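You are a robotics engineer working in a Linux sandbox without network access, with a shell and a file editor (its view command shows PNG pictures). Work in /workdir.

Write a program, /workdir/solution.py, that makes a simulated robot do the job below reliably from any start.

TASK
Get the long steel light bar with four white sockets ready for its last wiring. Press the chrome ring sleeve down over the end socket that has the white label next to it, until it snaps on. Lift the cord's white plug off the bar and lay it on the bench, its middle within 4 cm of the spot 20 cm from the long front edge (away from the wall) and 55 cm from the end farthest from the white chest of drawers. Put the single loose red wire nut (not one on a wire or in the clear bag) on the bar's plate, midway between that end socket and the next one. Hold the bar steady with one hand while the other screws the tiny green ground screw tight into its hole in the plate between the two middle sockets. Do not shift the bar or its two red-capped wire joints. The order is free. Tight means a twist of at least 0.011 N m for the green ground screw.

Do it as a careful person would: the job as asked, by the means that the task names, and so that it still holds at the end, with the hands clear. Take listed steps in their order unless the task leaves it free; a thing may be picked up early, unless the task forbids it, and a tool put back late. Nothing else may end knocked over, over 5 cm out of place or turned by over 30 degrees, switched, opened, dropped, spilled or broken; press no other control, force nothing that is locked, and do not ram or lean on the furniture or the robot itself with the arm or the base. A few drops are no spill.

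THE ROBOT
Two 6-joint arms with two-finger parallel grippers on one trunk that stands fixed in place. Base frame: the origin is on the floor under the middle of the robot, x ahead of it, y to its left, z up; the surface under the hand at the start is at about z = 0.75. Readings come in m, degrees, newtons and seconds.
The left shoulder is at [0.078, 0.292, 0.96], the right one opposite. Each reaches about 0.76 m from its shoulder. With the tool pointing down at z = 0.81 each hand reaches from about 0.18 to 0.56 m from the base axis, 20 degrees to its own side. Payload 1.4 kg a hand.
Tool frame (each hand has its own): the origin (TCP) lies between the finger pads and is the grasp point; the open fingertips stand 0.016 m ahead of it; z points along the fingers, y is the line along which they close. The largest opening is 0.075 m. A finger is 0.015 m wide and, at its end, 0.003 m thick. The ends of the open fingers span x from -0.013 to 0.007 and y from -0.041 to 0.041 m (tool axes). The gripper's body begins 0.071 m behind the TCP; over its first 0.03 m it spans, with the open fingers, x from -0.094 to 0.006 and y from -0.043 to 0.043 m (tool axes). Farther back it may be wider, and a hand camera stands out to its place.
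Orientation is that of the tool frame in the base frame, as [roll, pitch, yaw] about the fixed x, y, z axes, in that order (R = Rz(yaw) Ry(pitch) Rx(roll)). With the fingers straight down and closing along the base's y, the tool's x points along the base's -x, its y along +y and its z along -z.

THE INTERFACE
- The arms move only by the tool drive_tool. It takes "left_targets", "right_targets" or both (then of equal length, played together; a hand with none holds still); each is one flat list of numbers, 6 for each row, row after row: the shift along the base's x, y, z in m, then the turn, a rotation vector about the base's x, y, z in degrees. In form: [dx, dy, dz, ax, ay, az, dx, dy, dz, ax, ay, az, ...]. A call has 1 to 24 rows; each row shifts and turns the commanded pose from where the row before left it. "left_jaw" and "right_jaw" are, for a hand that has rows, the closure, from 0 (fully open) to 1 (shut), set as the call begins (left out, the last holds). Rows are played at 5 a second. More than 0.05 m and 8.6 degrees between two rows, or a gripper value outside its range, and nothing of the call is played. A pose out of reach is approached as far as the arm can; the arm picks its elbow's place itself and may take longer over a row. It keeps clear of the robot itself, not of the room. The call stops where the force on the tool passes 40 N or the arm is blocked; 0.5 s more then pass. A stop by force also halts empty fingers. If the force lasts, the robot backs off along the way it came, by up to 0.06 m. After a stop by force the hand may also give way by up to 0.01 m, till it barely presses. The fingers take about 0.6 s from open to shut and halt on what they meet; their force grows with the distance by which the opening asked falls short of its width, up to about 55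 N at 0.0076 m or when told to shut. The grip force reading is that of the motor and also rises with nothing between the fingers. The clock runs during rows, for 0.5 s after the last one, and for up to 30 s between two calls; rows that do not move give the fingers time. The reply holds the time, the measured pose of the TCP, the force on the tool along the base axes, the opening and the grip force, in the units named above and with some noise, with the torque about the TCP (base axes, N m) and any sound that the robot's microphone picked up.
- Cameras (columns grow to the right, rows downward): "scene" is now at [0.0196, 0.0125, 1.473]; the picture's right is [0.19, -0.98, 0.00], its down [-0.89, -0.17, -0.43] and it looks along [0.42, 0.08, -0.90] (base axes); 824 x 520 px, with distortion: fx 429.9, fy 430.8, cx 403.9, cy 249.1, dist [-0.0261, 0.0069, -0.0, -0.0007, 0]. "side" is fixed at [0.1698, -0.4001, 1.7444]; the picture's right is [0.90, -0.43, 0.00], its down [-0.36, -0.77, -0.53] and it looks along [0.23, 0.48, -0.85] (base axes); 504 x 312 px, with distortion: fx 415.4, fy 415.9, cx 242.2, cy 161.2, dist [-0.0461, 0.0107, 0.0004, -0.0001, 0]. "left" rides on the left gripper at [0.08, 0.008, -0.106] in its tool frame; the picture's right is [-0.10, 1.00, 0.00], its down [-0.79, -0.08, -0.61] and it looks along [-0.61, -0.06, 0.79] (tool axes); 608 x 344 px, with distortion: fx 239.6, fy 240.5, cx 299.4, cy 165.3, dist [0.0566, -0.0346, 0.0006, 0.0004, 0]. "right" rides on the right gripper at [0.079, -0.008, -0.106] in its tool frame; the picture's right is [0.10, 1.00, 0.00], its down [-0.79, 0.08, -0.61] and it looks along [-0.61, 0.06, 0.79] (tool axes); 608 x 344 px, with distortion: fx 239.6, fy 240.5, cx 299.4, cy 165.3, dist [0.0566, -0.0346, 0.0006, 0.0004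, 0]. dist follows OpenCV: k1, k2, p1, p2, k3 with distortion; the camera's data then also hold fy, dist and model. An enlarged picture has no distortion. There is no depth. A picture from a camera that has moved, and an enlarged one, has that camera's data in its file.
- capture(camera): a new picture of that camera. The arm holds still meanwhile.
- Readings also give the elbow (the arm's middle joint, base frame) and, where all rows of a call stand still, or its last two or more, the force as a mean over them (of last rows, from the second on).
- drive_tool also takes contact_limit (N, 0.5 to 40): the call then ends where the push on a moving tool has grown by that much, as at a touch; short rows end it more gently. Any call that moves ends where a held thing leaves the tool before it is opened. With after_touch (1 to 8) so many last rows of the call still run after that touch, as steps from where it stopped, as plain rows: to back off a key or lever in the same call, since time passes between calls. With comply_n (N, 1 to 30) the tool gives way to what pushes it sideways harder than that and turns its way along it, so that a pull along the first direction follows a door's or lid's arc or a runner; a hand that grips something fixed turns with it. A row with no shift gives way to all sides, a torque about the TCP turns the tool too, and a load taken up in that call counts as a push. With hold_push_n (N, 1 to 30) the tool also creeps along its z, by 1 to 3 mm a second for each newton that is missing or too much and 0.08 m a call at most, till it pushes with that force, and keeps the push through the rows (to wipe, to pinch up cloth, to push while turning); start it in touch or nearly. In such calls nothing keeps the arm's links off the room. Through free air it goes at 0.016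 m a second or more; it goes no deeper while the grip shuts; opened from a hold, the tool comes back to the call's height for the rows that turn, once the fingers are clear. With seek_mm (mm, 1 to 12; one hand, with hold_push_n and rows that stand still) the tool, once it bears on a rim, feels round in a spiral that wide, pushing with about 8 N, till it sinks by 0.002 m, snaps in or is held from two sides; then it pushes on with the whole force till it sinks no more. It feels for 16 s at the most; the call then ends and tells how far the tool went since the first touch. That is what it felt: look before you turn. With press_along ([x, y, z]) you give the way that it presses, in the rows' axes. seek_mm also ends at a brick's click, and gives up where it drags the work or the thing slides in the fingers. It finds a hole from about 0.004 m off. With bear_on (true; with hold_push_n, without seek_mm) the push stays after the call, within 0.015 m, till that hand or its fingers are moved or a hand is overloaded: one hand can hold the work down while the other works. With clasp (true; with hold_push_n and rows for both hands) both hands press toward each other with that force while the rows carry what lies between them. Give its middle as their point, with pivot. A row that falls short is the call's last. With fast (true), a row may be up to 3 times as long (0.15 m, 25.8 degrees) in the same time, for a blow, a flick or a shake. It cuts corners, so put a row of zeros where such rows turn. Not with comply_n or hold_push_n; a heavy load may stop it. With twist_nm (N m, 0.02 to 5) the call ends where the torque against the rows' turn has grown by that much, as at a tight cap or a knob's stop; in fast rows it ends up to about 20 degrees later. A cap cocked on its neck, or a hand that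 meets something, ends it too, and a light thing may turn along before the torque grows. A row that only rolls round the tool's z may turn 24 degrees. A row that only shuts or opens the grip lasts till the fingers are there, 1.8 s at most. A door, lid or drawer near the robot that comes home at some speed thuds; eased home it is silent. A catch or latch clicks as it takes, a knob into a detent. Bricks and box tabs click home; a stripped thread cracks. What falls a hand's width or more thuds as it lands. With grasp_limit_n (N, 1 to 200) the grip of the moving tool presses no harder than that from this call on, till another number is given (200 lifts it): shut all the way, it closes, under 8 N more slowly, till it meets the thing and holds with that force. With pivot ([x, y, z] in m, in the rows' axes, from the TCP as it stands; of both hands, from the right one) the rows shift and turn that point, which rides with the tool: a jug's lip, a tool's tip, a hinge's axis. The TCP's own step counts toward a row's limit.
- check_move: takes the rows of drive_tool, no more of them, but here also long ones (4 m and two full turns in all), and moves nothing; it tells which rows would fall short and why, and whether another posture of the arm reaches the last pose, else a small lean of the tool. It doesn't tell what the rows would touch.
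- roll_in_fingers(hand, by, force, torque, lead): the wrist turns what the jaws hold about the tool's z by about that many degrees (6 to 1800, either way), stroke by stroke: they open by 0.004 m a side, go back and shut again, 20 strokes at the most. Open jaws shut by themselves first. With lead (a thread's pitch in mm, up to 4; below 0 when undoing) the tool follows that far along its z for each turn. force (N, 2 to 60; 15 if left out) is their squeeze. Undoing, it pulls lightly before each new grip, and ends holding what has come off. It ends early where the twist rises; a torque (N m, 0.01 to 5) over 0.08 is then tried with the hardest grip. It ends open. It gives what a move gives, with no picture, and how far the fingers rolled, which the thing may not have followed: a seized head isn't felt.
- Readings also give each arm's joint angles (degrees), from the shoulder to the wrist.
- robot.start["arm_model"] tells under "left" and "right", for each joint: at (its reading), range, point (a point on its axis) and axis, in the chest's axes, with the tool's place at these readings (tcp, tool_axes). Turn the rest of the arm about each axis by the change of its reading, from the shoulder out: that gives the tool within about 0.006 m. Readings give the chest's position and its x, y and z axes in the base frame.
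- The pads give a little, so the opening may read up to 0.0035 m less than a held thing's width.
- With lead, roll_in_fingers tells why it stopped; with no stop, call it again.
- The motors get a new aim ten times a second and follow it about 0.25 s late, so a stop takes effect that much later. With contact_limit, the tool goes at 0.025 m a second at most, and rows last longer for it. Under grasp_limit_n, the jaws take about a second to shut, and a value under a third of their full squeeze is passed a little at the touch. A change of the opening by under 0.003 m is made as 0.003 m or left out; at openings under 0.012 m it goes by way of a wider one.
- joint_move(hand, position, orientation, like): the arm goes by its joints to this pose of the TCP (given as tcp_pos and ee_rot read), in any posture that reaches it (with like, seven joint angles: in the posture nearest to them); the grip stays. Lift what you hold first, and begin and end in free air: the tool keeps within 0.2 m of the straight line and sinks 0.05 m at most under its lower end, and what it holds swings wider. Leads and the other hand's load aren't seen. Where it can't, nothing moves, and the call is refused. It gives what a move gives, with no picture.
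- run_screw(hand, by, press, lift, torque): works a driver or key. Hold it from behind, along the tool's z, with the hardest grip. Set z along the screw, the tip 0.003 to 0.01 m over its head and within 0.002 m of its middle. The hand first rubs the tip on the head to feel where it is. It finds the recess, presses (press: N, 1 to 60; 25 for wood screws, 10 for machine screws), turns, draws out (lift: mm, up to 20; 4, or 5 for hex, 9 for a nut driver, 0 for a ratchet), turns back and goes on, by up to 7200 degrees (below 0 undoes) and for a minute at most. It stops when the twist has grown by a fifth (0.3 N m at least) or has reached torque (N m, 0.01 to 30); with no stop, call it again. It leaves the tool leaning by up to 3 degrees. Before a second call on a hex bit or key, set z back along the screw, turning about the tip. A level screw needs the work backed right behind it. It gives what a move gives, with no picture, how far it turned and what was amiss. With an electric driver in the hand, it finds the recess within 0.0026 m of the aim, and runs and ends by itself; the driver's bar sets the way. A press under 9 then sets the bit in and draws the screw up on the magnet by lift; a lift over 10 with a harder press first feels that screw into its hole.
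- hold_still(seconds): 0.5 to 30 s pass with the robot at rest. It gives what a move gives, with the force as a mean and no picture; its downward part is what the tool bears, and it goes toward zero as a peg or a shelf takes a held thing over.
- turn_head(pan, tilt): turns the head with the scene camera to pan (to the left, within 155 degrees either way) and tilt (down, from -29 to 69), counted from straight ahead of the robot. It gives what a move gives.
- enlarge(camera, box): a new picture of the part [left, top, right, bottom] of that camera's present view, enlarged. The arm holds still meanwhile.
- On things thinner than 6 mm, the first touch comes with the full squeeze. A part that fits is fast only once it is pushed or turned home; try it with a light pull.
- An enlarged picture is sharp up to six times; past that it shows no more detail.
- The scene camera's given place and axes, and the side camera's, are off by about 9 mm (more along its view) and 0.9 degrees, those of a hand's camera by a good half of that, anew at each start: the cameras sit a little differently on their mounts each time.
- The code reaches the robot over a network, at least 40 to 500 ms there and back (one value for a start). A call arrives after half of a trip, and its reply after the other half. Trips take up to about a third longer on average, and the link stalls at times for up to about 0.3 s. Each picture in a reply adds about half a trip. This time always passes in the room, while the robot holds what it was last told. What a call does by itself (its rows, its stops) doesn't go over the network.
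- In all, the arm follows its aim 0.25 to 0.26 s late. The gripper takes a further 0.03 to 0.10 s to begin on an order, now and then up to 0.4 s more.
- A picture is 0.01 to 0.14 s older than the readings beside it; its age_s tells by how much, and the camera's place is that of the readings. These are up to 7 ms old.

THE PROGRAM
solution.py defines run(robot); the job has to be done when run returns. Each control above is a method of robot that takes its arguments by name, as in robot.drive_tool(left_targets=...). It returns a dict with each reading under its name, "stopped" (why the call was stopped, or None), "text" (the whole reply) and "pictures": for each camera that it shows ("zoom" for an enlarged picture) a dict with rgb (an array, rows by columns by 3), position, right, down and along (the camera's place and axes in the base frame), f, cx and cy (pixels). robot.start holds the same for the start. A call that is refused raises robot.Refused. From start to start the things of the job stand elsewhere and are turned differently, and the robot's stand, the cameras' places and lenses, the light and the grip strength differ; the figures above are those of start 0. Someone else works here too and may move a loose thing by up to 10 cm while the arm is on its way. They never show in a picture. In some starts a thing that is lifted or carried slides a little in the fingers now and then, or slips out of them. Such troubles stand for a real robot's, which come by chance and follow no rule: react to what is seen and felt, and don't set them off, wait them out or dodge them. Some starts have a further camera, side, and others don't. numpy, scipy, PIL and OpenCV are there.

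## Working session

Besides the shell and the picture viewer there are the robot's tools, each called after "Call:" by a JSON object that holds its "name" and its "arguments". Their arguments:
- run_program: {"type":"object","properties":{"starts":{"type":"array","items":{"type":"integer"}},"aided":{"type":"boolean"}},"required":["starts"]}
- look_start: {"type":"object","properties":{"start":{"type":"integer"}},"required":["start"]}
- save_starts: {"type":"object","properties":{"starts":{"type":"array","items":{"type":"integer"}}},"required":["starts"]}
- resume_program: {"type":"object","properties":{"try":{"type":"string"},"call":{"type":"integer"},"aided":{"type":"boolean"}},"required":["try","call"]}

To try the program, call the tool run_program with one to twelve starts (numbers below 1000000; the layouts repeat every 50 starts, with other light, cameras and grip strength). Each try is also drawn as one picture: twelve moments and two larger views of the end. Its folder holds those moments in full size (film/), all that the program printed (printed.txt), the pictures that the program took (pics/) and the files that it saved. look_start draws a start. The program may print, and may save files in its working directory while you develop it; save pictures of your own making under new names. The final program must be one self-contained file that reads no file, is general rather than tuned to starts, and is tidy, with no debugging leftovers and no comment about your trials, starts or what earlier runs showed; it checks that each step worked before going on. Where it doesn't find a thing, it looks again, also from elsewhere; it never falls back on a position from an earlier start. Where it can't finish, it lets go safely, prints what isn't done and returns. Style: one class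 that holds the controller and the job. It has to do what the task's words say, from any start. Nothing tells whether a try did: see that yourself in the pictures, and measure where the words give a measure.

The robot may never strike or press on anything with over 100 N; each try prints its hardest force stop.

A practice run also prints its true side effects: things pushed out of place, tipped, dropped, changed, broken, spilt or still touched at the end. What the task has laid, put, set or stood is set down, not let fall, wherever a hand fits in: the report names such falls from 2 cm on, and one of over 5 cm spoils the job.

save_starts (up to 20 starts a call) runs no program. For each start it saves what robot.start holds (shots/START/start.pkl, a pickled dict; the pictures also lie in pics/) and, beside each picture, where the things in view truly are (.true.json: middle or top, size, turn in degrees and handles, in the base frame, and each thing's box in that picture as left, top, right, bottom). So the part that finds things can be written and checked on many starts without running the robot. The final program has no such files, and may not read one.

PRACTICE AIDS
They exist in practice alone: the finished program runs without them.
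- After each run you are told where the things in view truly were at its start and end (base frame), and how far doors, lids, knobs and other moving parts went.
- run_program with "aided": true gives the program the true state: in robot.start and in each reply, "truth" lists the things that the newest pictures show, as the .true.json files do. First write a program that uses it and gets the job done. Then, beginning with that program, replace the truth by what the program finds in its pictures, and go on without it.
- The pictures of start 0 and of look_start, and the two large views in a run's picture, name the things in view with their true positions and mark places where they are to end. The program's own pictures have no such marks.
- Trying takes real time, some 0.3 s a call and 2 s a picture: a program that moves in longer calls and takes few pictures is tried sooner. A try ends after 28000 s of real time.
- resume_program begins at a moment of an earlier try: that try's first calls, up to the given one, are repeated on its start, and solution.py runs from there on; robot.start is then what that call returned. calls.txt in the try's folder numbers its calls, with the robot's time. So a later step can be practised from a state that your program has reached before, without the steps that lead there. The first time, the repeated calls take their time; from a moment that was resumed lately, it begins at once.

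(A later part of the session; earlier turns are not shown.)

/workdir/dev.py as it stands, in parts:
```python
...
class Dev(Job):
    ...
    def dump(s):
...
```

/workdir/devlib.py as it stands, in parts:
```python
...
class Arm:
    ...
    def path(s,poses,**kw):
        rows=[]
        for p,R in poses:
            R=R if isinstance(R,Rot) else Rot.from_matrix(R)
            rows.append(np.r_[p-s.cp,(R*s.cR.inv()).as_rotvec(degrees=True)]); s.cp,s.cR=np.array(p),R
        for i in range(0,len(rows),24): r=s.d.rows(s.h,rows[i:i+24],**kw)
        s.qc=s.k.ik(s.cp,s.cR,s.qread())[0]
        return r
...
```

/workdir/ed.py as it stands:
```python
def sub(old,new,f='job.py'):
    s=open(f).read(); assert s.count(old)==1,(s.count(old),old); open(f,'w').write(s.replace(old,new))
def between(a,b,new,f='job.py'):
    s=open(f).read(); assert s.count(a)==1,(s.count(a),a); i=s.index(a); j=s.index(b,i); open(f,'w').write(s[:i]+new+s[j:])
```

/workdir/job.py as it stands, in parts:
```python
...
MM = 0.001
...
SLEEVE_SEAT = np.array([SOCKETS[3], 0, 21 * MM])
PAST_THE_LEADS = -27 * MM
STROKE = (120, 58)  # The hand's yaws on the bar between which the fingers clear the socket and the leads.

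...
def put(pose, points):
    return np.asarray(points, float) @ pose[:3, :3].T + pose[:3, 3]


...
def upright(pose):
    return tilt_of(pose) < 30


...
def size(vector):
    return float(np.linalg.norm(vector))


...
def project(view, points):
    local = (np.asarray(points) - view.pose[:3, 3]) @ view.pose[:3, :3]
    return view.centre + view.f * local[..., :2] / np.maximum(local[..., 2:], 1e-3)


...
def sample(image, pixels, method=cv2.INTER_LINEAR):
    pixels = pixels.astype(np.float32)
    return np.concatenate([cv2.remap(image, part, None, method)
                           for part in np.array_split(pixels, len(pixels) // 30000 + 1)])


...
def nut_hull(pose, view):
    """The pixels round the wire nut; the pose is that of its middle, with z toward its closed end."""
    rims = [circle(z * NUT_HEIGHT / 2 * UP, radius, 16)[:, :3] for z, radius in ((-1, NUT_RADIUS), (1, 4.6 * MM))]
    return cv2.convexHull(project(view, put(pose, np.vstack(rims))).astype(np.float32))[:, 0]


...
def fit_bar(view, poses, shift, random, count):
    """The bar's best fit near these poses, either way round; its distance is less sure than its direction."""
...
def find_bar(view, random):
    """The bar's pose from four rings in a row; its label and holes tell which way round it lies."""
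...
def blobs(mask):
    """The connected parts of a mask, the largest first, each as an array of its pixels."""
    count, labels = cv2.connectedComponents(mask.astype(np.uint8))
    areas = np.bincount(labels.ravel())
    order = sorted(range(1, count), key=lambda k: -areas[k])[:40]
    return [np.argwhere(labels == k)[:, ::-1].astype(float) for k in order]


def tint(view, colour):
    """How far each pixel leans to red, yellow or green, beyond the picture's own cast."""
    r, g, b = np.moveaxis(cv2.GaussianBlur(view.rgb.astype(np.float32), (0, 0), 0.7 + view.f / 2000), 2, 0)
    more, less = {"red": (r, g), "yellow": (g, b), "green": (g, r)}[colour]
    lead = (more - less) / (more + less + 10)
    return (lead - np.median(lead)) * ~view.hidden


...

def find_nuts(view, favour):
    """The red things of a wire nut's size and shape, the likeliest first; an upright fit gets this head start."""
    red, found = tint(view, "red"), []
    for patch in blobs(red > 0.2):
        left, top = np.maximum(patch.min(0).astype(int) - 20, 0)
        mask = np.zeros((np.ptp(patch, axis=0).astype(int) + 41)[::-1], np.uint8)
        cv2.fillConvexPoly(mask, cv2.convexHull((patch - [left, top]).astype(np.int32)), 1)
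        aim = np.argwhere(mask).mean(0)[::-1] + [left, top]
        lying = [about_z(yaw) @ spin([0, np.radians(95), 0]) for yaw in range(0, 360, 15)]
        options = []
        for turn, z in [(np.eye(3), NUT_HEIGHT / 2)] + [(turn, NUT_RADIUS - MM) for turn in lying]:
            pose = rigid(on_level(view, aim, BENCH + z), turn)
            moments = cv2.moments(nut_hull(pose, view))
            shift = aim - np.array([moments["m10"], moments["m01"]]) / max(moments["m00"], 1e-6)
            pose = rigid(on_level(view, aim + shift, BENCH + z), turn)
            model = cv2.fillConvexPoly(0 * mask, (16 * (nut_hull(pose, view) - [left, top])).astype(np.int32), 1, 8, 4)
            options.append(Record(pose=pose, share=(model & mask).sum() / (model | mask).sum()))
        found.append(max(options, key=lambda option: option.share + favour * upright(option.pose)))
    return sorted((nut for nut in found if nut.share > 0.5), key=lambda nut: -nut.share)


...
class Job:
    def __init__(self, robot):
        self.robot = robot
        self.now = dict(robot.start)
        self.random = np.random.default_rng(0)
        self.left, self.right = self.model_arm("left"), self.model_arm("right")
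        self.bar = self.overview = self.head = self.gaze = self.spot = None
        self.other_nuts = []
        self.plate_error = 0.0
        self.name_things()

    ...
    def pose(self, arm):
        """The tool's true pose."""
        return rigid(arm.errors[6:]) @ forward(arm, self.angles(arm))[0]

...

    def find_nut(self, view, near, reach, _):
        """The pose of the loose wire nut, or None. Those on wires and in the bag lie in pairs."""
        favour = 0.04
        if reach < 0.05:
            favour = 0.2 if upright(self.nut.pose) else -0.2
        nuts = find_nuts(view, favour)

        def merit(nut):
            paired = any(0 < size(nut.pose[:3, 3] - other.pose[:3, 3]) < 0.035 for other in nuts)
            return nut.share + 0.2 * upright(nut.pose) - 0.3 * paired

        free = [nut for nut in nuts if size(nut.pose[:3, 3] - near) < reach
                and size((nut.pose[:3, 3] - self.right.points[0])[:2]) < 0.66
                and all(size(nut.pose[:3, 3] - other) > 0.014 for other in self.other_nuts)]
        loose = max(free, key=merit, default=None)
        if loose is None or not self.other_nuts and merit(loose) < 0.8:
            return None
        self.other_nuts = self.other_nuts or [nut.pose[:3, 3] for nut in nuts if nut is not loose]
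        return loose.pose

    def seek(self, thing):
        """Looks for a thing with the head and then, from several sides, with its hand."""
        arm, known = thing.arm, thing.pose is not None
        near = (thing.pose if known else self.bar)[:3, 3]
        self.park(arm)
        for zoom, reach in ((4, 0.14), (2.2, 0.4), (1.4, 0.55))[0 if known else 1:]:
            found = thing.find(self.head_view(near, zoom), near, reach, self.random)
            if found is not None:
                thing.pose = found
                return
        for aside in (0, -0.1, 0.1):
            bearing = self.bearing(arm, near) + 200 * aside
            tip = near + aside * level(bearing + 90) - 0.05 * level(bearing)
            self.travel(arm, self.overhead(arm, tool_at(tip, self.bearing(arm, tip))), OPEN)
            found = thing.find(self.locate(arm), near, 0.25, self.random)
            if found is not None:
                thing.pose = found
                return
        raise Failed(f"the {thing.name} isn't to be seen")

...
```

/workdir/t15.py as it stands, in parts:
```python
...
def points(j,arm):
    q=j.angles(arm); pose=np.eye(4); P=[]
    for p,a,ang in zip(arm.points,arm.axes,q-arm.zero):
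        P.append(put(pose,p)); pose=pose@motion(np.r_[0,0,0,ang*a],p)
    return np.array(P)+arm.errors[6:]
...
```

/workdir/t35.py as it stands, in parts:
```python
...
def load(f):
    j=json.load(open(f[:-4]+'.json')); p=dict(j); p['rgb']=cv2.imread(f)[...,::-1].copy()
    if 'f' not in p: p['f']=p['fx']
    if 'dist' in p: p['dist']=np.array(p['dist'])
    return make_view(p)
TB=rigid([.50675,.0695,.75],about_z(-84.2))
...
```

```bash
cd /workdir && sed -n 1250,1583p job.py; cat t35.py | head -40; cat ed.py
```

```text
        height = 0.03 if self.under_lamp(self.screw.pose[:3, 3]) else 0.04
        self.close_in(self.screw, grasp, 0.016, (height, 0.02))
        top = self.measure_screw(self.screw.pose, tilts=SCREW_RESTS)
        if top is None:
            raise Slipped("the screw can't be made out")
        if 30 < tilt_of(top) < 150:
            shank = heading(-top[:3, 2])
            yaw = shank + 180 * (abs(wrap(shank - yaw)) > 100)
        else:
            yaw += wrap(heading(top[:3, 0]) - yaw, 60)
        if tilt_of(top) > 150 and across < -0.1:
            lean += 13  # On its head, it must be turned farther before it tips over.
        self.close_in(self.screw, grasp, 0.016, (height, 0.02, 0.009))
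        if not upright(top):
            self.screw.pose[:3, :3] = top[:3, :3]

    def pick_screw(self):
        """Takes the screw by its head, the fingertips just off the ground; gives its top's pose in the tool's frame."""
        arm = self.left
        self.lower(arm, PINCH, self.measure_head() - MM * UP, 1.5 * MM, 1.5 * MM)
        floor = put(self.touch_down(arm), PINCH)[2]
        self.screw.pose[2, 3] = floor + screw_height(self.screw.pose)
        for _ in range(16):
            target = self.measure_head(UP)
            miss = put(self.pose(arm), PINCH) - target
            if -0.9 * MM < miss[2] < 0.6 * MM and size(miss[:2]) < 1.6 * MM:
                self.grip(arm, 30, 5 * MM, 9.5 * MM)
                if put(self.pose(arm), PINCH)[2] > floor + 0.4 * MM or not upright(self.screw.pose):
                    return self.screw_in_hand(np.linalg.inv(self.pose(arm)) @ self.screw.pose, UP)
                self.release(arm, 0.016)
                continue
            if miss[2] < 0.6 * MM or size(miss[:2]) > 1.2 * MM + 0.3 * miss[2]:
                self.rise(arm, 2 * MM - min(miss[2], MM))
            self.lower(arm, PINCH, target, 0.7 * MM, 0.7 * MM)
            self.nudge(arm, 2 * MM)
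        raise Failed("the fingers don't come to rest at the screw's head")

    def stand_screw(self, held):
        """Sets a tilted screw down on the free bench: upright, or else so that the next grip can turn it up."""
        arm = self.left
        place = np.r_[arm.points[0, :2], BENCH] + 0.3 * level(20)  # Here the hand can lean far either way.
        _, away, up = (tool_at(place, 90, SCREW_LEAN) @ held)[:3, 2]
        tilt = wrap(heading([up, -away]) - 30) + 30
        pose = tool_at(place, 90, SCREW_LEAN - min(tilt, 63)) if tilt > -17 else tool_at(place, -70, SCREW_LEAN)
        self.travel(arm, self.in_reach(arm, pose, 0.035))
        self.settle(arm, self.in_reach(arm, pose, 0.012), 3 * MM, 3 * MM)
        self.touch_down(arm)
        self.nudge(arm, 5 * MM)
        self.release(arm, 0.02)
        self.screw.pose = rigid(put(self.pose(arm), held[:3, 3]))

    def turn_screw(self, point, yaw, **options):
        """Turns the left hand about the upright through a point that rides with it, to this yaw on the bar."""
        pose = self.pose(self.left)
        turn = wrap(yaw + heading(self.bar[:3, 0]) - yaw_of(pose))
        angles = np.radians(np.linspace(0, turn, int(abs(turn) / 5) + 2)[1:])
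        goals = [motion(np.r_[0, 0, 0, 0, 0, angle], put(pose, point)) @ pose for angle in angles]
        return self.move(self.left, *goals, step=0.02, rest=2, **options)

    def thread_holds(self):
        """Pulls the screw lightly and straight up: a thread that has caught keeps the hand down."""
        arm, start = self.left, self.tip(self.left)[2]
        pose, jacobian = forward(arm, self.angles(arm))
        one_newton = np.r_[UP, np.cross(pose[:3, :3] @ PINCH, UP)]
        give = jacobian @ (jacobian.T @ one_newton / JOINT_STIFFNESS)
        for _ in range(7):
            self.play(arm, [give / 6] * 6 + [STILL] * 2)
            if self.tip(arm)[2] > start + 3 * MM:
                return False
            if self.read(arm, "ft_force")[2] < -4.2:
                break
        self.play(arm, [-give / 3] * 10 + [STILL] * 2)
        return True

    def set_on_hole(self, point, offset):
        """Stands the screw's tip on the plate so that it covers the hole as the hand's camera sees it."""
        arm, hole = self.left, put(self.bar, GROUND_HOLE) + offset

        def sighted(height):
            """The point at this height over the plate that lies in line with the hole."""
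            sight = put(self.pose(arm), arm.mount[:3, 3]) - hole
            return hole + height * sight / sight[2]

        for tries in range(5):
            if tries:
                self.rise(arm, 4 * MM)
            for height in (3.5 * MM, 0.8 * MM):
                self.locate(arm)
                self.lower(arm, point, sighted(self.plate_error) + height * UP, 0.6 * MM, 0.5 * MM)
            self.touch_down(arm)
            self.locate(arm)
            place = put(self.pose(arm), point)
            self.plate_error = np.clip(place[2] - hole[2], -3 * MM, 3 * MM)
            if size((place - sighted(self.plate_error))[:2]) < 1.8 * MM:
                return

    def start_screw(self, held):
        """Brings the screw to its hole and turns it there till the thread catches."""
        arm, hole, yaw = self.left, put(self.bar, GROUND_HOLE), heading(self.bar[:3, 0]) + STROKE[0]
        point, side = put(held, -SCREW_HEIGHT * UP), np.sign(self.on_bar(self.tip(arm))[1])
        self.withdraw(arm, 0.028)
        self.swing(arm, self.pinch_pose(put(self.bar, [GROUND_HOLE[0], side * 0.06, 0.032]), yaw - 25, point))
        self.withdraw(arm, 0.036)
        self.swing(arm, self.pinch_pose(hole + 0.028 * UP, yaw, point))
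        self.screw.pose = rigid(hole + 5 * MM * UP)
        self.locate(arm)
        self.move(arm, self.pinch_pose(hole + 0.016 * UP, yaw, point), step=0.006)
        for forth, aside in ((0, 0), (0, 0), (1.5, 0), (-1.5, 0), (0, 1.5), (0, -1.5)):
            held = self.screw_in_hand(held, level(yaw))
            if tilt_of(self.pinch_pose(hole, yaw) @ held) > 10:
                self.stand_screw(held)
                raise Slipped("the screw has tilted in the fingers")
            point = put(held, -SCREW_HEIGHT * UP)
            self.settle(arm, self.pinch_pose(hole + 0.009 * UP, yaw, point), 1.5 * MM, 2.5 * MM)
            self.set_on_hole(point, about_z(yaw) @ [forth, aside, 0] * MM)
            self.turn_screw(point, STROKE[1])
            if self.thread_holds():
                self.screw.pose = rigid(put(self.pose(arm), held[:3, 3]))
                return
            self.rise(arm, 5 * MM)
            self.turn_screw(point, STROKE[0])
        raise Failed("the screw's thread doesn't catch")

    def twist_screw(self, head, yaw):
        """Grips the screw's head and turns it to this yaw on the bar; tells whether its twist stopped the hand."""
        self.grip(self.left, 30, 5 * MM, 9.5 * MM)
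        point = put(np.linalg.inv(self.pose(self.left)), head) * [1, 0, 1]
        return "torque" in (self.turn_screw(point, yaw, twist_nm=0.1)["stopped"] or "")

    def tighten_screw(self):
        """Turns the screw stroke by stroke till it stops the hand, and stops it again in a fresh grip."""
        arm, misses = self.left, 0
        for _ in range(30):
            self.nudge(arm, 5 * MM)
            self.release(arm, 0.016)
            self.nudge(arm, 9 * MM)
            self.turn_screw(PINCH, STROKE[0])
            head = self.measure_head()
            self.lower(arm, PINCH, head + 2 * MM * UP, 1.5 * MM, 0.8 * MM)
            self.nudge(arm, -3 * MM)
            try:
                if self.twist_screw(head, STROKE[1]):
                    self.release(arm, 0.016)
                    if self.twist_screw(head, yaw_of(self.pose(arm)) - heading(self.bar[:3, 0]) - 19):
                        self.release(arm, 0.016)
                        return
            except Slipped:
                misses += 1
                if misses == 4:
                    raise
        raise Failed("the screw doesn't come tight")

    def screw_in(self):
        """One round of work on the screw: stands it up, or starts it in its hole if need be and tightens it."""
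        arm, hole = self.left, put(self.bar, GROUND_HOLE)
        self.approach_screw()
        held = self.pick_screw()
        if not upright(self.screw.pose):
            self.stand_screw(held)
            return False
        if size(self.screw.pose[:3, 3] - hole) > 0.012 or not self.thread_holds():
            self.start_screw(held)
        self.tighten_screw()
        self.rise(arm, 4 * MM)
        top = self.measure_screw(self.screw.pose)
        self.withdraw(arm)
        return top is not None and size(top[:3, 3] - hole) < 0.012

    def drive_screw(self):
        """Holds the bar with the right hand for as long as the left one works on the screw."""
        for arm in (self.left, self.right):
            self.ready(arm)
        self.hold_bar()
        trouble = self.attempt(self.screw_in, 6, self.left)
        if trouble:
            raise Failed(trouble)
        self.let_go(self.right)
        return True

    # ------------------------------------------------------------ the sleeve

    def measure_sleeve(self, view, *guesses):
        """The sleeve's pose near one of these guesses, or None."""
        best = best_fit(view, sleeve_outline, guesses, np.diag([3, 3, 3, 60, 60, 0]) * MM, self.random, 6000, 1.5)
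        return best.pose if best.matched > 50 and best.share > 0.45 else None

    def sleeve_on_socket(self):
        """Looks at the end socket from above; gives the pose of the sleeve if it sits round it, or None."""
        arm, seat = self.right, put(self.bar, SLEEVE_SEAT)
        above = self.in_reach(arm, tool_at(seat + 0.06 * UP, self.bearing(arm, seat), 10))
        if size(tip_of(above) - self.tip(arm)) > 0.02:
            self.travel(arm, above, OPEN)
        self.locate(arm)
        guesses = [rigid(seat + height * UP) for height in (0, 0.008, 0.016)]
        seen = self.measure_sleeve(self.look(arm, seat, 2), *guesses)
        return seen if seen is not None and size((seen[:3, 3] - seat)[:2]) < 9 * MM else None

    def sleeve_grasp(self, sleeve):
        """The right hand's pose round the sleeve, with a lean that also reaches over the socket."""
        tip, above = sleeve[:3, 3] + 7 * MM * UP, put(self.bar, [SOCKETS[3], 0, SOCKET_TOP + 0.02])
        places = [(place, self.bearing(self.right, place)) for place in (tip, tip + 0.05 * UP, above)]
        return tool_at(tip, places[0][1], self.least_lean(self.right, places))

    def take_sleeve(self):
        """Shuts the fingers on the sleeve; gives its pose in the tool's frame."""
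        self.grip(self.right, 35, 0.044, 0.053)
        return np.linalg.inv(self.pose(self.right)) @ self.sleeve.pose

    def sleeve_in_hand(self, held):
        """The pose of the held sleeve in the tool's frame, as it is seen now."""
        self.locate(self.right)
        guess = self.pose(self.right) @ held
        seen = self.measure_sleeve(self.look(self.right, guess[:3, 3], 2), guess)
        return held if seen is None else np.linalg.inv(self.pose(self.right)) @ seen

    def fetch_sleeve(self):
        """Carries the sleeve from the bench and slips it over the socket; gives its pose in the tool's frame."""
        arm, top = self.right, put(self.bar, [SOCKETS[3], 0, SOCKET_TOP])
        self.seek(self.sleeve)
        self.close_in(self.sleeve, self.sleeve_grasp, OPEN, (0.06, 0.012, 0))
        held = self.take_sleeve()
        turn = about_z(self.bearing(arm, top) - yaw_of(self.pose(arm)))
        beside = top + 0.06 * level(heading(self.sleeve.pose[:3, 3] - top))

        def over(place, height):
            return self.in_reach(arm, rigid(place, turn) @ np.linalg.inv(held), height)

        self.move(arm, self.in_reach(arm, self.pose(arm), 0.025), over(beside, 0), step=0.008)
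        held = self.sleeve_in_hand(held)
        for place in (beside, (beside + top) / 2, top):
            self.settle(arm, over(place, 0.017), 5 * MM, 3 * MM)
        for _ in range(3):
            held = self.sleeve_in_hand(held)
            self.settle(arm, over(top, 0.007), 1.5 * MM, 2 * MM)
            self.locate(arm)
            if self.lower(arm, held[:3, 3], top - 0.01 * UP, 2 * MM, 2 * MM)[2] < 4 * MM:
                return held
            self.rise(arm, 0.012)
        raise Failed("the sleeve doesn't go over the socket")

    def press_sleeve(self):
        """Presses the sleeve down over the socket by the label; tells whether it has snapped on."""
        arm, seat = self.right, put(self.bar, SLEEVE_SEAT)
        self.ready(arm)
        loose = None if self.sleeve.pose is None else self.sleeve_on_socket()
        if loose is None:
            held = self.fetch_sleeve()
        else:
            self.sleeve.pose = loose
            self.settle(arm, self.sleeve_grasp(loose), 1.5 * MM, 2 * MM)
            held = self.take_sleeve()
        snapped = False
        for _ in range(45):
            miss = put(self.pose(arm), held[:3, 3]) - seat
            steer = np.clip(-0.5 * miss[:2], -MM, MM) * (miss[2] > 6 * MM)
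            reply = self.play(arm, [np.r_[steer, -2 * MM, 0, 0, 0] / 4] * 4 + [STILL])
            snapped = "snap" in reply["text"]
            if snapped or reply["stopped"] or miss[2] < -6 * MM:
                break
        snapped |= "snap" in self.play(arm, [np.r_[-MM * UP, 0, 0, 0]] * 8 + [STILL])["text"]
        self.play(arm, [np.r_[2 * MM * UP, 0, 0, 0]] * 7 + [STILL])
        self.release(arm, OPEN)
        self.withdraw(arm, 0.08)
        seen = self.sleeve_on_socket()
        return snapped and seen is not None and size(seen[:3, 3] - seat) < 4 * MM

    # ------------------------------------------------------------ the wire nut

    def place_nut(self):
        """One round of work on the wire nut; tells whether it was found on its spot."""
        arm, spot = self.right, put(self.bar, NUT_SPOT)
        self.ready(arm)
        self.seek(self.nut)
        if size((self.nut.pose[:3, 3] - spot)[:2]) < 0.015:
            return True

        def grasp(nut):
            yaw = self.bearing(arm, nut[:3, 3])
            tip = np.r_[nut[:2, 3], BENCH + (0.009 if upright(nut) else 0.003)]
            lean = self.least_lean(arm, [(tip, yaw), (spot + 0.03 * UP, self.bearing(arm, spot))])
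            return tool_at(tip, yaw if upright(nut) else yaw + wrap(heading(nut[:3, 2]) - yaw, 180), lean)

        self.close_in(self.nut, grasp, 0.034, (0.06, 0.022, 0))
        self.grip(arm, 15, 6 * MM, 16 * MM)
        start, foot = self.pose(arm), np.r_[self.nut.pose[:2, 3], BENCH]
        turn = np.radians(wrap(self.bearing(arm, spot) - yaw_of(start)))
        for share, height in ((0, 0.03), (0.1, 0.026), (1, 0.025)):
            goal = motion(np.r_[share * (spot - foot), 0, 0, share * turn], foot) @ start
            self.move(arm, self.in_reach(arm, goal, height), step=0.008)
        self.nut.pose = rigid(spot + NUT_HEIGHT / 2 * UP)
        self.locate(arm)
        self.settle(arm, self.in_reach(arm, goal, 0.006), 1.5 * MM, 2 * MM)
        self.lower(arm, TIP * UP, tip_of(goal) - 0.5 * MM * UP, MM, 2 * MM)
        self.release(arm, 0.034)
        return False

    # ------------------------------------------------------------ the job

    def ready(self, arm):
        """Makes sure that this hand's camera is calibrated and that the other hand is out of its way."""
        self.park(self.right if arm is self.left else self.left)
        if not arm.calibrated:
            self.calibrate(arm)

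    def attempt(self, step, rounds, arm):
        """Repeats a hand's step till it finds its work done; gives the last trouble if it doesn't."""
        trouble = "it doesn't end up where it belongs"
        for _ in range(rounds):
            try:
                if step():
                    return None
            except (Failed, self.robot.Refused) as error:
                trouble = str(error)
                self.let_go(arm)
        return trouble

    def run(self):
        for task, step, rounds, arm in (("The light bar isn't found", self.find_the_bar, 1, self.left),
                                        ("The plug isn't laid on its spot", self.lay_plug, 7, self.left),
                                        ("The ground screw isn't screwed tight", self.drive_screw, 2, self.right),
                                        ("The sleeve isn't snapped on", self.press_sleeve, 4, self.right),
                                        ("The wire nut isn't on the plate", self.place_nut, 5, self.right)):
            trouble = self.attempt(step, rounds, arm)
            if trouble:
                print(f"{task}: {trouble}.")
            if self.bar is None:
                print("Nothing of the job is done.")
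                return
        for arm in (self.left, self.right):
            self.attempt(lambda: self.park(arm) or True, 1, arm)


def run(robot):
    Job(robot).run()
import sys,json,glob
from job import *
np.set_printoptions(precision=1,suppress=True,linewidth=200,legacy='1.25')
def load(f):
    j=json.load(open(f[:-4]+'.json')); p=dict(j); p['rgb']=cv2.imread(f)[...,::-1].copy()
    if 'f' not in p: p['f']=p['fx']
    if 'dist' in p: p['dist']=np.array(p['dist'])
    return make_view(p)
TB=rigid([.50675,.0695,.75],about_z(-84.2))
import job
_l=job.strongest_line
def l2(*a):
    r=_l(*a); print('   line',round(heading(r[0]),2),round(r[1],4),round(r[2],1),end=';'); return r
job.strongest_line=l2
def spot_of(d):
    rnd=np.random.default_rng(0)
    sc=[f for f in sorted(glob.glob(d+'/pics/*_scene.png')) if '/000_' not in f]; zs=sorted(glob.glob(d+'/pics/*_zoom.png'))
    head=load(sc[0]); ov=load(zs[0]); ov.pose=head.pose
    rough=find_bar(head,rnd); best=fit_bar(ov,[rough],2.5*MM,rnd,8000)
    bar=rigid([*best.pose[:2,3],BENCH],about_z(heading(best.pose[:3,0])))
    head.pose=bar@np.linalg.inv(best.pose)@head.pose
    print(d[-9:],'bar',bar[:2,3]*1000,round(heading(bar[:3,0]),2),best.matched,'tilt',round(tilt_of(best.pose),2),'z',round((best.pose[2,3]-BENCH)*1000,1),end=' ')
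    views=[head]; spread=np.diag([12,12,8,15,15,15])*MM
    for f in sc[1:3]:
        v=load(f); b=best_fit(v,bar_outline,[bar],spread,rnd,30000,1)
        print('|',b.matched,b.twist[:3]*1000,np.degrees(b.twist[3:]),end='')
        if b.matched>120: v.pose=bar@np.linalg.inv(b.pose)@v.pose; views.append(v)
    print(); s=find_spot(views); W=TB@np.linalg.inv(bar)
    print(' spot err',(put(W,s)-[.31,.2,.75])[:2]*1000)
    return bar,views,s
if __name__=='__main__':
    for d in sys.argv[1:]: spot_of(d)
def sub(old,new,f='job.py'):
    s=open(f).read(); assert s.count(old)==1,(s.count(old),old); open(f,'w').write(s.replace(old,new))
def between(a,b,new,f='job.py'):
    s=open(f).read(); assert s.count(a)==1,(s.count(a),a); i=s.index(a); j=s.index(b,i); open(f,'w').write(s[:i]+new+s[j:])
```

```bash
cd /workdir && ls runs/078_start6032/pics | grep -E '^(58[5-9]|59[0-9]|60[0-9]|62[0-9])' | grep png | tr '\n' ' '; cat > t40.py <<'E'
import sys
from t35 import *
d=sys.argv[1]
for n in sys.argv[2:]:
    f=glob.glob(f'{d}/pics/{n}_*.png')[0]
    v=load(f); red=tint(v,'red')
    print(f, v.rgb.shape, round(v.f), 'mean',v.rgb.mean((0,1)))
    for nut in find_nuts(v,0.04):
        px=project(v,nut.pose[:3,3])
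        print('   ',nut.pose[:3,3]*1000,round(nut.share,2),upright(nut.pose),px, round(float(red[int(px[1]),int(px[0])]),2))
E
python3 t40.py runs/078_start6032 588 589 591; cat t37.py | head -30
```

```text
585_zoom.png 588_zoom.png 589_zoom.png 591_right.png 595_right.png 596_zoom.png 600_right.png 601_zoom.png 604_right.png 605_zoom.png 625_right.png runs/078_start6032/pics/588_zoom.png (517, 824, 3) 930 mean [113.2 108.1 108.1]
    [422.8  64.9 756. ] 0.86 False [435.4 340.8] 0.34
    [433.7  89.  756. ] 0.82 False [408.8 330.1] 0.34
    [782.9 244.9 756. ] 0.72 False [279.2  45.2] 0.25
    [382.  -59.7 762. ] 0.58 True [578.3 379.1] 0.37
runs/078_start6032/pics/589_zoom.png (517, 824, 3) 586 mean [90.6 85.3 85.1]
    [783.8 251.9 756. ] 0.81 False [324.7 124.6] 0.2
    [422.4  65.2 756. ] 0.75 False [426.9 311.3] 0.32
    [436.2  87.1 756. ] 0.73 False [411.8 302.7] 0.31
    [381.4 -60.  762. ] 0.58 True [517.4 335.5] 0.35
runs/078_start6032/pics/591_right.png (344, 608, 3) 240 mean [84.4 85.9 89.5]
    [423.4  62.9 756. ] 0.83 False [366.7  27. ] 0.41
    [749.8 228.4 756. ] 0.56 False [261.  186.1] 0.25
import sys,os
from t35 import *
from t35 import _l
job.strongest_line=_l
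def views_of(d):
    c=f'/tmp/views_{os.path.basename(d)}.pkl'
    import pickle
    if os.path.exists(c): return pickle.load(open(c,'rb'))
    rnd=np.random.default_rng(0)
    sc=[f for f in sorted(glob.glob(d+'/pics/*_scene.png')) if '/000_' not in f]; zs=sorted(glob.glob(d+'/pics/*_zoom.png'))
    head=load(sc[0]); ov=load(zs[0]); ov.pose=head.pose
    rough=find_bar(head,rnd); best=fit_bar(ov,[rough],2.5*MM,rnd,8000)
    bar=rigid([*best.pose[:2,3],BENCH],about_z(heading(best.pose[:3,0])))
    head.pose=bar@np.linalg.inv(best.pose)@head.pose
    views=[head]; spread=np.diag([12,12,8,15,15,15])*MM
    for f in sc[1:5]:
        v=load(f); b=best_fit(v,bar_outline,[bar],spread,rnd,30000,1); v.matched=b.matched
        v.pose=bar@np.linalg.inv(b.pose)@v.pose; views.append(v)
    pickle.dump((bar,views),open(c,'wb')); return bar,views
if __name__=='__main__':
  for d in sys.argv[1:]:
    bar,views=views_of(d); W=TB@np.linalg.inv(bar)
    out=[]
    for vs in ([views[:1]+views[1::2],views[:1]+views[2::2],views]):
        rec=[]
        def l3(score,grid,h):
            r=_l(score,grid,h); near=abs(grid@r[0]-r[1])<3*MM
            rec.append((round(heading(W[:3,:3]@r[0]),1),round(r[2]),round((score*near)[grid[...,1]>0].sum()/2),round((score*near)[grid[...,1]<0].sum()/2))); return r
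        job.strongest_line=l3
        s=find_spot(vs); out.append((rec[0],rec[1][1],None if s is None else (put(W,s)-[.31,.2,.75])[:2]*1000))
```

```bash
cd /workdir && python3 -c "
import cv2,numpy as np
d='runs/078_start6032/pics/'
a=cv2.imread(d+'588_zoom.png'); b=cv2.imread(d+'591_right.png')
c=cv2.resize(a[340:420,520:640],None,fx=6,fy=6,interpolation=cv2.INTER_CUBIC)
e=cv2.resize(a[300:380,370:490],None,fx=6,fy=6,interpolation=cv2.INTER_CUBIC)
top=np.hstack([a,np.vstack([b,np.zeros((517-344,608,3),np.uint8)])])
bot=np.hstack([c,e]); bot=cv2.resize(bot,(top.shape[1],480))
cv2.imwrite('v.png',np.vstack([top,bot]))"
```

```text
(no output)
```

View /workdir/v.png

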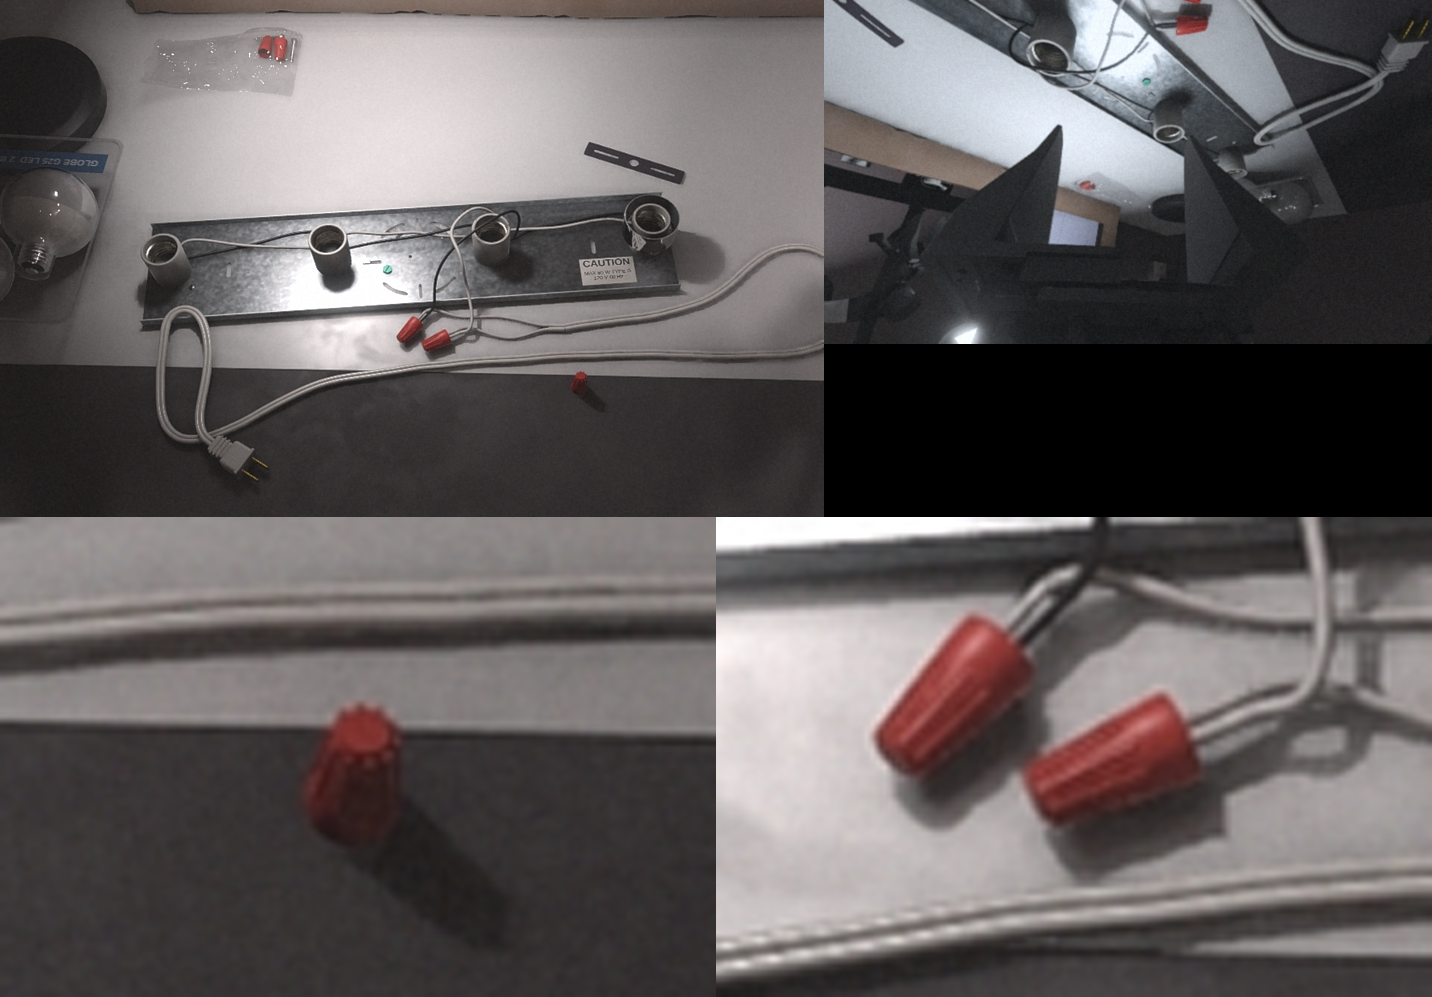

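```bash
cd /workdir && cat > t41.py <<'E'
import sys,os,pickle
from t35 import *
from t35 import _l
job.strongest_line=_l
def ov_of(d):
    c=f'/tmp/ov_{os.path.basename(d)}.pkl'
    if os.path.exists(c): return pickle.load(open(c,'rb'))
    rnd=np.random.default_rng(0)
    zs=sorted(glob.glob(d+'/pics/*_zoom.png'))
    ov=load(zs[0])
    rough=find_bar(ov,rnd); best=fit_bar(ov,[rough],2.5*MM,rnd,3000)
    ov.pose=TB@np.linalg.inv(best.pose)@ov.pose
    pickle.dump(ov,open(c,'wb')); return ov
if __name__=='__main__':
    for d in sorted(glob.glob('runs/07[38]_start*')):
        v=ov_of(d); red=tint(v,'red')
        s=''
        for nut in find_nuts(v,0.04):
            px=project(v,nut.pose[:3,3]); p=put(np.linalg.inv(TB),nut.pose[:3,3])*1000
            s+=f" ({p[0]:.0f},{p[1]:.0f}) {nut.share:.2f}{'U' if upright(nut.pose) else 'L'} r{red[int(px[1]),int(px[0])]:.2f};"
        print(d[5:],s,flush=True)
E
time python3 t41.py
```

```text
073_start3802  (199,-183) 0.85U r0.36; (16,-90) 0.84L r0.35; (-6,-77) 0.82L r0.31; (-127,275) 0.67L r0.27;
073_start3903  (165,-166) 0.86U r0.38; (16,-90) 0.84L r0.35; (-6,-77) 0.81L r0.35; (-128,274) 0.72L r0.24;
073_start4004  (177,-172) 0.86U r0.38; (16,-90) 0.82L r0.32; (-6,-77) 0.80L r0.38; (-128,276) 0.62L r0.27;
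073_start4143  (16,-90) 0.84L r0.35; (142,-170) 0.82U r0.38; (-6,-78) 0.81L r0.31; (-127,274) 0.69L r0.24;
073_start4249  (170,-216) 0.89U r0.39; (16,-90) 0.84L r0.34; (-6,-78) 0.82L r0.32; (-127,275) 0.69L r0.26;
073_start4306  (16,-90) 0.85L r0.33; (127,-195) 0.82U r0.41; (-6,-77) 0.78L r0.36; (-135,275) 0.77L r0.20;
073_start4411  (215,-186) 0.90U r0.39; (16,-90) 0.82L r0.32; (-6,-77) 0.81L r0.33; (-129,274) 0.75L r0.24;
073_start4517  (152,-182) 0.88U r0.40; (16,-90) 0.84L r0.33; (-6,-77) 0.82L r0.32; (-127,275) 0.67L r0.27;
073_start4644  (145,-172) 0.83U r0.40; (-6,-78) 0.82L r0.33; (16,-90) 0.80L r0.33; (-128,274) 0.64L r0.26;
073_start4723  (16,-90) 0.85L r0.37; (-6,-77) 0.85L r0.35; (148,-153) 0.79U r0.34; (-128,274) 0.76L r0.28;
073_start4829  (16,-90) 0.84L r0.35; (-6,-77) 0.83L r0.35; (131,-171) 0.82U r0.38; (-127,274) 0.70L r0.24;
073_start4938  (162,-150) 0.86U r0.38; (16,-90) 0.84L r0.35; (-6,-77) 0.82L r0.32; (-127,268) 0.62U r0.27;
078_start5049  (170,-216) 0.90U r0.40; (16,-90) 0.83L r0.34; (-6,-77) 0.82L r0.32; (-127,275) 0.66L r0.27;
078_start5144  (16,-90) 0.82L r0.33; (145,-171) 0.81U r0.38; (-4,-75) 0.80L r0.30; (-128,275) 0.62L r0.26;
078_start5206  (16,-90) 0.82L r0.35; (127,-195) 0.81U r0.39; (-6,-77) 0.80L r0.34; (-128,275) 0.66L r0.25;
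078_start5334  (16,-90) 0.83L r0.34; (136,-170) 0.79U r0.37; (-6,-77) 0.79L r0.35; (-128,275) 0.64L r0.24;
078_start5405  (170,-229) 0.91U r0.39; (16,-90) 0.84L r0.36; (-6,-77) 0.82L r0.35; (-128,275) 0.74L r0.27;
078_start5507  (16,-90) 0.85L r0.36; (201,-181) 0.84U r0.38; (-6,-77) 0.83L r0.32; (-127,274) 0.71L r0.26;
078_start5612  (16,-90) 0.84L r0.34; (-6,-77) 0.81L r0.35; (207,-145) 0.77U r0.34; (-128,274) 0.69L r0.27;
078_start5719  (207,-189) 0.91U r0.38; (-6,-77) 0.85L r0.35; (16,-90) 0.84L r0.37; (-127,274) 0.72L r0.26;
078_start5821  (140,-218) 0.91U r0.40; (16,-90) 0.85L r0.35; (-6,-77) 0.83L r0.33; (-128,275) 0.71L r0.28;
078_start5926  (177,-166) 0.87U r0.39; (16,-90) 0.83L r0.32; (-6,-77) 0.81L r0.33; (-129,274) 0.66L r0.26;
078_start6032  (-6,-77) 0.83L r0.33; (16,-90) 0.82L r0.33; (-129,275) 0.72L r0.27; (136,-141) 0.58U r0.38;
078_start6141  (189,-172) 0.88U r0.40; (16,-90) 0.84L r0.35; (-6,-77) 0.80L r0.35; (-127,274) 0.67L r0.24;
real	3m51.202s
user	4m33.915s
sys	0m23.209s
```

```bash
cd /workdir && cat > t42.py <<'E'
from t41 import *
tiles=[]
for d in ['runs/078_start6032','runs/078_start5612','runs/073_start4723','runs/078_start5405']:
    v=ov_of(d); red=tint(v,'red')
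    nut=[n for n in find_nuts(v,0.04) if upright(n.pose) and n.pose[0,3]<0.45][0]
    c=project(v,nut.pose[:3,3]).astype(int); sl=np.s_[c[1]-20:c[1]+20,c[0]-20:c[0]+20]
    a=cv2.resize(v.rgb[sl][...,::-1],None,fx=8,fy=8,interpolation=cv2.INTER_NEAREST)
    a=np.clip(a*2.0,0,255).astype(np.uint8)
    b=cv2.resize(np.clip(red[sl]*600,0,255).astype(np.uint8),None,fx=8,fy=8,interpolation=cv2.INTER_NEAREST)
    b=cv2.cvtColor(b,cv2.COLOR_GRAY2BGR)
    for th,col in ((0.2,(0,255,0)),(0.12,(255,0,0))):
        m=cv2.resize((red[sl]>th).astype(np.uint8),None,fx=8,fy=8,interpolation=cv2.INTER_NEAREST)
        cs,_=cv2.findContours(m,cv2.RETR_LIST,cv2.CHAIN_APPROX_NONE); cv2.drawContours(a,cs,-1,col,1); cv2.drawContours(b,cs,-1,col,1)
    h=((nut_hull(nut.pose,v)-(c-20)+0.5)*8).astype(np.int32); cv2.polylines(b,[h],True,(0,0,255),1)
    tiles.append(np.vstack([a,b]))
cv2.imwrite('v.png',np.hstack(tiles))
E
python3 t42.py
```

```text
(no output)
```

View /workdir/v.png

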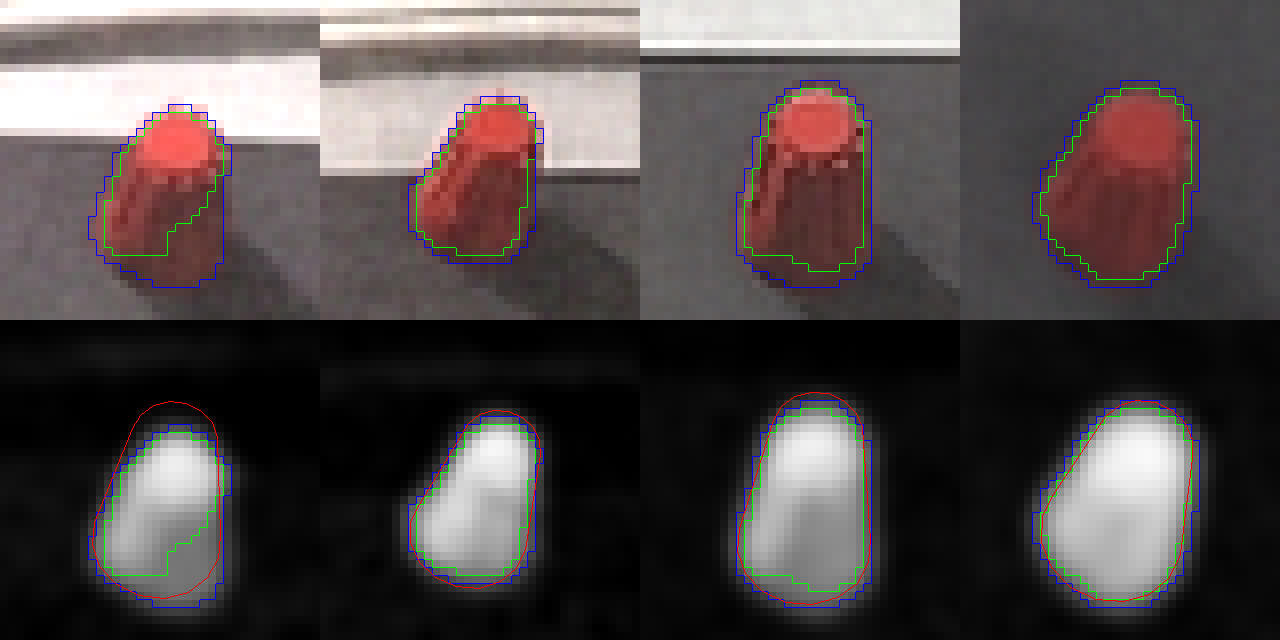

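```bash
cd /workdir && cat > t43.py <<'E'
from t41 import *
import inspect
src=inspect.getsource(job.find_nuts).replace('def find_nuts(view, favour)','def fn(view, favour, th)').replace('in blobs(red > 0.2):','in [p for p in blobs(red > th) if sample(red, p[None]).max() > 0.2]:')
exec(src)
TH=(0.2,0.16,0.14,0.12)
H={t:[] for t in TH}; J={t:[] for t in TH}; X={t:0 for t in TH}; Z={t:[] for t in TH}
for d in sorted(glob.glob('runs/07[38]_start*')):
    v=ov_of(d)
    for t in TH:
        for nut in fn(v,0.04,t):
            p=put(np.linalg.inv(TB),nut.pose[:3,3])*1000
            if p[1]<-120: H[t].append(nut.share*(1 if upright(nut.pose) else -1))
            elif p[1]<-60 and abs(p[0])<30: J[t].append(nut.share)
            elif p[1]<250: X[t]+=1
    zs=sorted(glob.glob(d+'/pics/*_zoom.png'))
    for f in zs[-4:-1]:
        v=load(f)
        if v.rgb.shape[1]!=608: continue
        for t in TH:
            ns=[n for n in fn(v,0.2,t) if size(project(v,n.pose[:3,3])-[304,172])<130]
            Z[t].append(ns[0].share if ns else 0)
for t in TH:
    print(t,'loose',len(H[t]),np.percentile(H[t],[0,10,50,100])*100,'joints',len(J[t]),np.percentile(J[t],[0,50,100])*100,'other',X[t],'hand',len(Z[t]),np.percentile(Z[t],[0,10,50,100])*100)
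E
time python3 t43.py
```

```text
0.2 loose 24 [58.1 79.  85.2 91.3] joints 48 [78.1 82.5 85.1] other 0 hand 48 [74.6 80.5 88.8 95. ]
0.16 loose 24 [80.3 87.6 89.7 93.3] joints 48 [82.3 84.9 88.3] other 0 hand 48 [80.8 85.1 91.2 96.2]
0.14 loose 24 [82.1 87.9 90.5 94.3] joints 48 [82.5 85.1 87.4] other 0 hand 48 [83.6 87.1 91.2 95.7]
0.12 loose 24 [84.7 86.  89.2 93. ] joints 48 [82.8 84.9 88. ] other 0 hand 48 [85.8 87.6 92.  95.5]
real	0m10.936s
user	0m10.779s
sys	0m0.407s
```

```bash
cd /workdir && python3 - <<'E'
from ed import *
sub('''    for patch in blobs(red > 0.2):
''','''    for patch in [patch for patch in blobs(red > 0.14) if sample(red, patch[None]).max() > 0.2]:
''')
between('''    def find_nut(self, view, near, reach, _):''','''    def seek(self, thing):''','''    def find_nut(self, view, near, reach, _):
        """The pose of the loose wire nut, or None. Near the leads it counts only once both their joints are known."""
        favour = 0.04
        if reach < 0.05:
            favour = 0.2 if upright(self.nut.pose) else -0.2
        nuts, leads = [nut.pose for nut in find_nuts(view, favour)], put(self.bar, LEADS_END)
        joints = [nut[:3, 3] for nut in nuts if size(nut[:3, 3] - leads) < 0.05 and not upright(nut)]
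        if len(joints) == 2 and not self.wire_joints:
            self.wire_joints = joints
        taboo = [(joint, 0.014) for joint in self.wire_joints] or [(leads, 0.05)]
        for nut in nuts:
            place = nut[:3, 3]
            within = size(place - near) < reach and size((place - self.right.points[0])[:2]) < 0.66
            if within and all(size(place - other) > radius for other, radius in taboo):
                return nut
        return None

''')
sub('''        self.other_nuts = []
''','''        self.wire_joints = []
''')
sub('''PAST_THE_LEADS = -27 * MM
''','''LEADS_END = np.array([5, -83, 6]) * MM  # About where the leads end in their two red-capped joints.
PAST_THE_LEADS = -27 * MM
''')
E
cat t38.py; head -c 1500 runs/078_start5049/calls.txt; ls runs/078_start5049 runs/078_start5049/film
```

```text
import sys,re
from dev import *
class U(pickle.Unpickler):
    def persistent_load(self,f): return None
TB=rigid([.50675,.0695,.75],about_z(-84.2)); shade=np.array([.635,.195,1.107])
def chain(a,W,q):
    pose=np.eye(4); P=[]
    for p,ax,an in zip(a.points,a.axes,q-a.zero):
        P.append(put(W@pose,p)); pose=pose@motion(np.r_[0,0,0,an*ax],p)
    pts=np.vstack([np.linspace(P[k],P[k+1],12) for k in (2,3,4)]); dist=np.linalg.norm(pts-shade,axis=1)
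    return dist.min(),(pts[dist.argmin()]-shade)*1000
if __name__=='__main__':
  for d in sys.argv[1:]:
    n=len(glob.glob(d+'/st/*.pkl')); rows=[]; q0=None
    L=open(d+'/log.txt').read()
    marks=[(int(m[2]),m[1]) for m in re.finditer(r'^> (calibrate|draw_through|carry_plug|hold_bar|approach_screw|pick_screw|start_screw|tighten_screw|press_sleeve|find_the_spot) @(\d+)',L,re.M)]
    for c in range(6,n):
        try: s=U(open(f'{d}/st/{c}.pkl','rb')).load()
        except Exception: continue
        if s['bar'] is None: continue
        a=s['left']; W=TB@np.linalg.inv(s['bar'])@rigid(a.errors[6:])
        q=inverse(a,a.reading,np.radians(s['now']['left_joint angles'])[JOINTS])[0]
        if q0 is None: q0=q
        k=int(abs(q-q0).max()/.04)+1
        r=min((chain(a,W,q0+(q-q0)*(i+1)/k+a.errors[:6]) for i in range(k)),key=lambda r:r[0]); q0=q
        rows.append((r[0],c,[m for k,m in marks if k<c][-1],r[1]))
    best={}
    for r in sorted(rows,key=lambda r:r[0]): best.setdefault(r[2],r)
    print(d[-4:],(s['bar'][:2,3]*100).round(),*[f'{r[2][:8]}@{r[1]} {round(r[0]*1000)} {r[3].round().astype(int)};' for r in list(best.values())[:4]])
1 4.8 s drive_tool
2 8.0 s drive_tool
3 9.5 s turn_head
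4 9.7 s capture
5 17.5 s enlarge
6 20.1 s turn_head
7 20.4 s capture
8 24.4 s drive_tool
9 25.7 s turn_head
10 26.0 s capture
11 29.0 s turn_head
12 29.3 s capture
13 33.5 s drive_tool
14 34.8 s turn_head
15 35.1 s capture
16 37.6 s turn_head
17 41.2 s drive_tool
18 44.7 s drive_tool
19 45.0 s enlarge
20 47.1 s drive_tool
21 47.4 s enlarge
22 49.4 s drive_tool
23 49.8 s enlarge
24 50.4 s capture
25 54.7 s drive_tool
26 55.0 s enlarge
27 60.6 s enlarge
28 67.6 s drive_tool
29 70.4 s drive_tool
30 70.6 s capture
31 71.3 s enlarge
32 74.5 s drive_tool
33 76.9 s drive_tool
34 78.7 s drive_tool
35 79.0 s capture
36 79.7 s enlarge
37 82.2 s drive_tool
38 84.0 s drive_tool
39 85.7 s drive_tool
40 86.0 s capture
41 86.8 s enlarge
42 89.1 s drive_tool
43 90.7 s drive_tool
44 93.9 s drive_tool
45 95.5 s drive_tool
46 97.3 s drive_tool
47 102.3 s drive_tool
48 103.9 s drive_tool
49 105.7 s drive_tool
50 107.6 s drive_tool
51 109.4 s drive_tool
52 111.2 s drive_tool
53 113.0 s drive_tool
54 115.2 s drive_tool
55 116.8 s drive_tool
56 120.8 s drive_tool
57 121.0 s enlarge
58 127.4 s drive_tool
59 130.4 s drive_tool
60 130.6 s capture
61 131.4 s enlarge
62 134.1 s drive_tool
63 135.7 s drive_tool
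64 137.3 s drive_tool
65 139.1 s drive_tool
66 140.7 s drive_tool
67 142.5 s drive_tool
68 144.1 s drive_tool
69 144.3 s capture
70 145.1 s enlarge
71 148.8 s drive_tool
72 150.8 s drive_tool
73 153.6 s drive_tool
74 155.6 s drive_tool
75 157runs/078_start5049:
calls.txt
film
film.png
pics
printed.txt
solution.py

runs/078_start5049/film:
00_0s.png
01_26s.png
02_68s.png
03_109s.png
04_165s.png
05_269s.png
06_374s.png
07_574s.png
08_672s.png
09_786s.png
10_976s.png
11_1131s.png
```

```bash
cd /workdir && python3 -c "
import cv2,numpy as np,glob
rows=[]
for s in (5049,5144,5405,5719):
    fs=sorted(glob.glob(f'runs/078_start{s}/film/*.png')); im=[cv2.imread(f) for f in fs]; print(s,im[0].shape,[f.split('_')[-1][:-4] for f in fs])
fs=sorted(glob.glob('runs/078_start5049/film/*.png'))
cv2.imwrite('v.png',np.hstack([cv2.imread(fs[0]),cv2.imread(fs[3])]))"
```

```text
5049 (400, 640, 3) ['0s', '26s', '68s', '109s', '165s', '269s', '374s', '574s', '672s', '786s', '976s', '1131s']
5144 (400, 640, 3) ['0s', '28s', '65s', '106s', '149s', '214s', '333s', '456s', '603s', '708s', '829s', '967s']
5405 (400, 640, 3) ['0s', '37s', '76s', '124s', '180s', '285s', '395s', '576s', '680s', '843s', '986s', '1181s']
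5719 (400, 640, 3) ['0s', '35s', '78s', '144s', '227s', '350s', '509s', '629s', '775s', '1011s', '1246s', '1500s']
```

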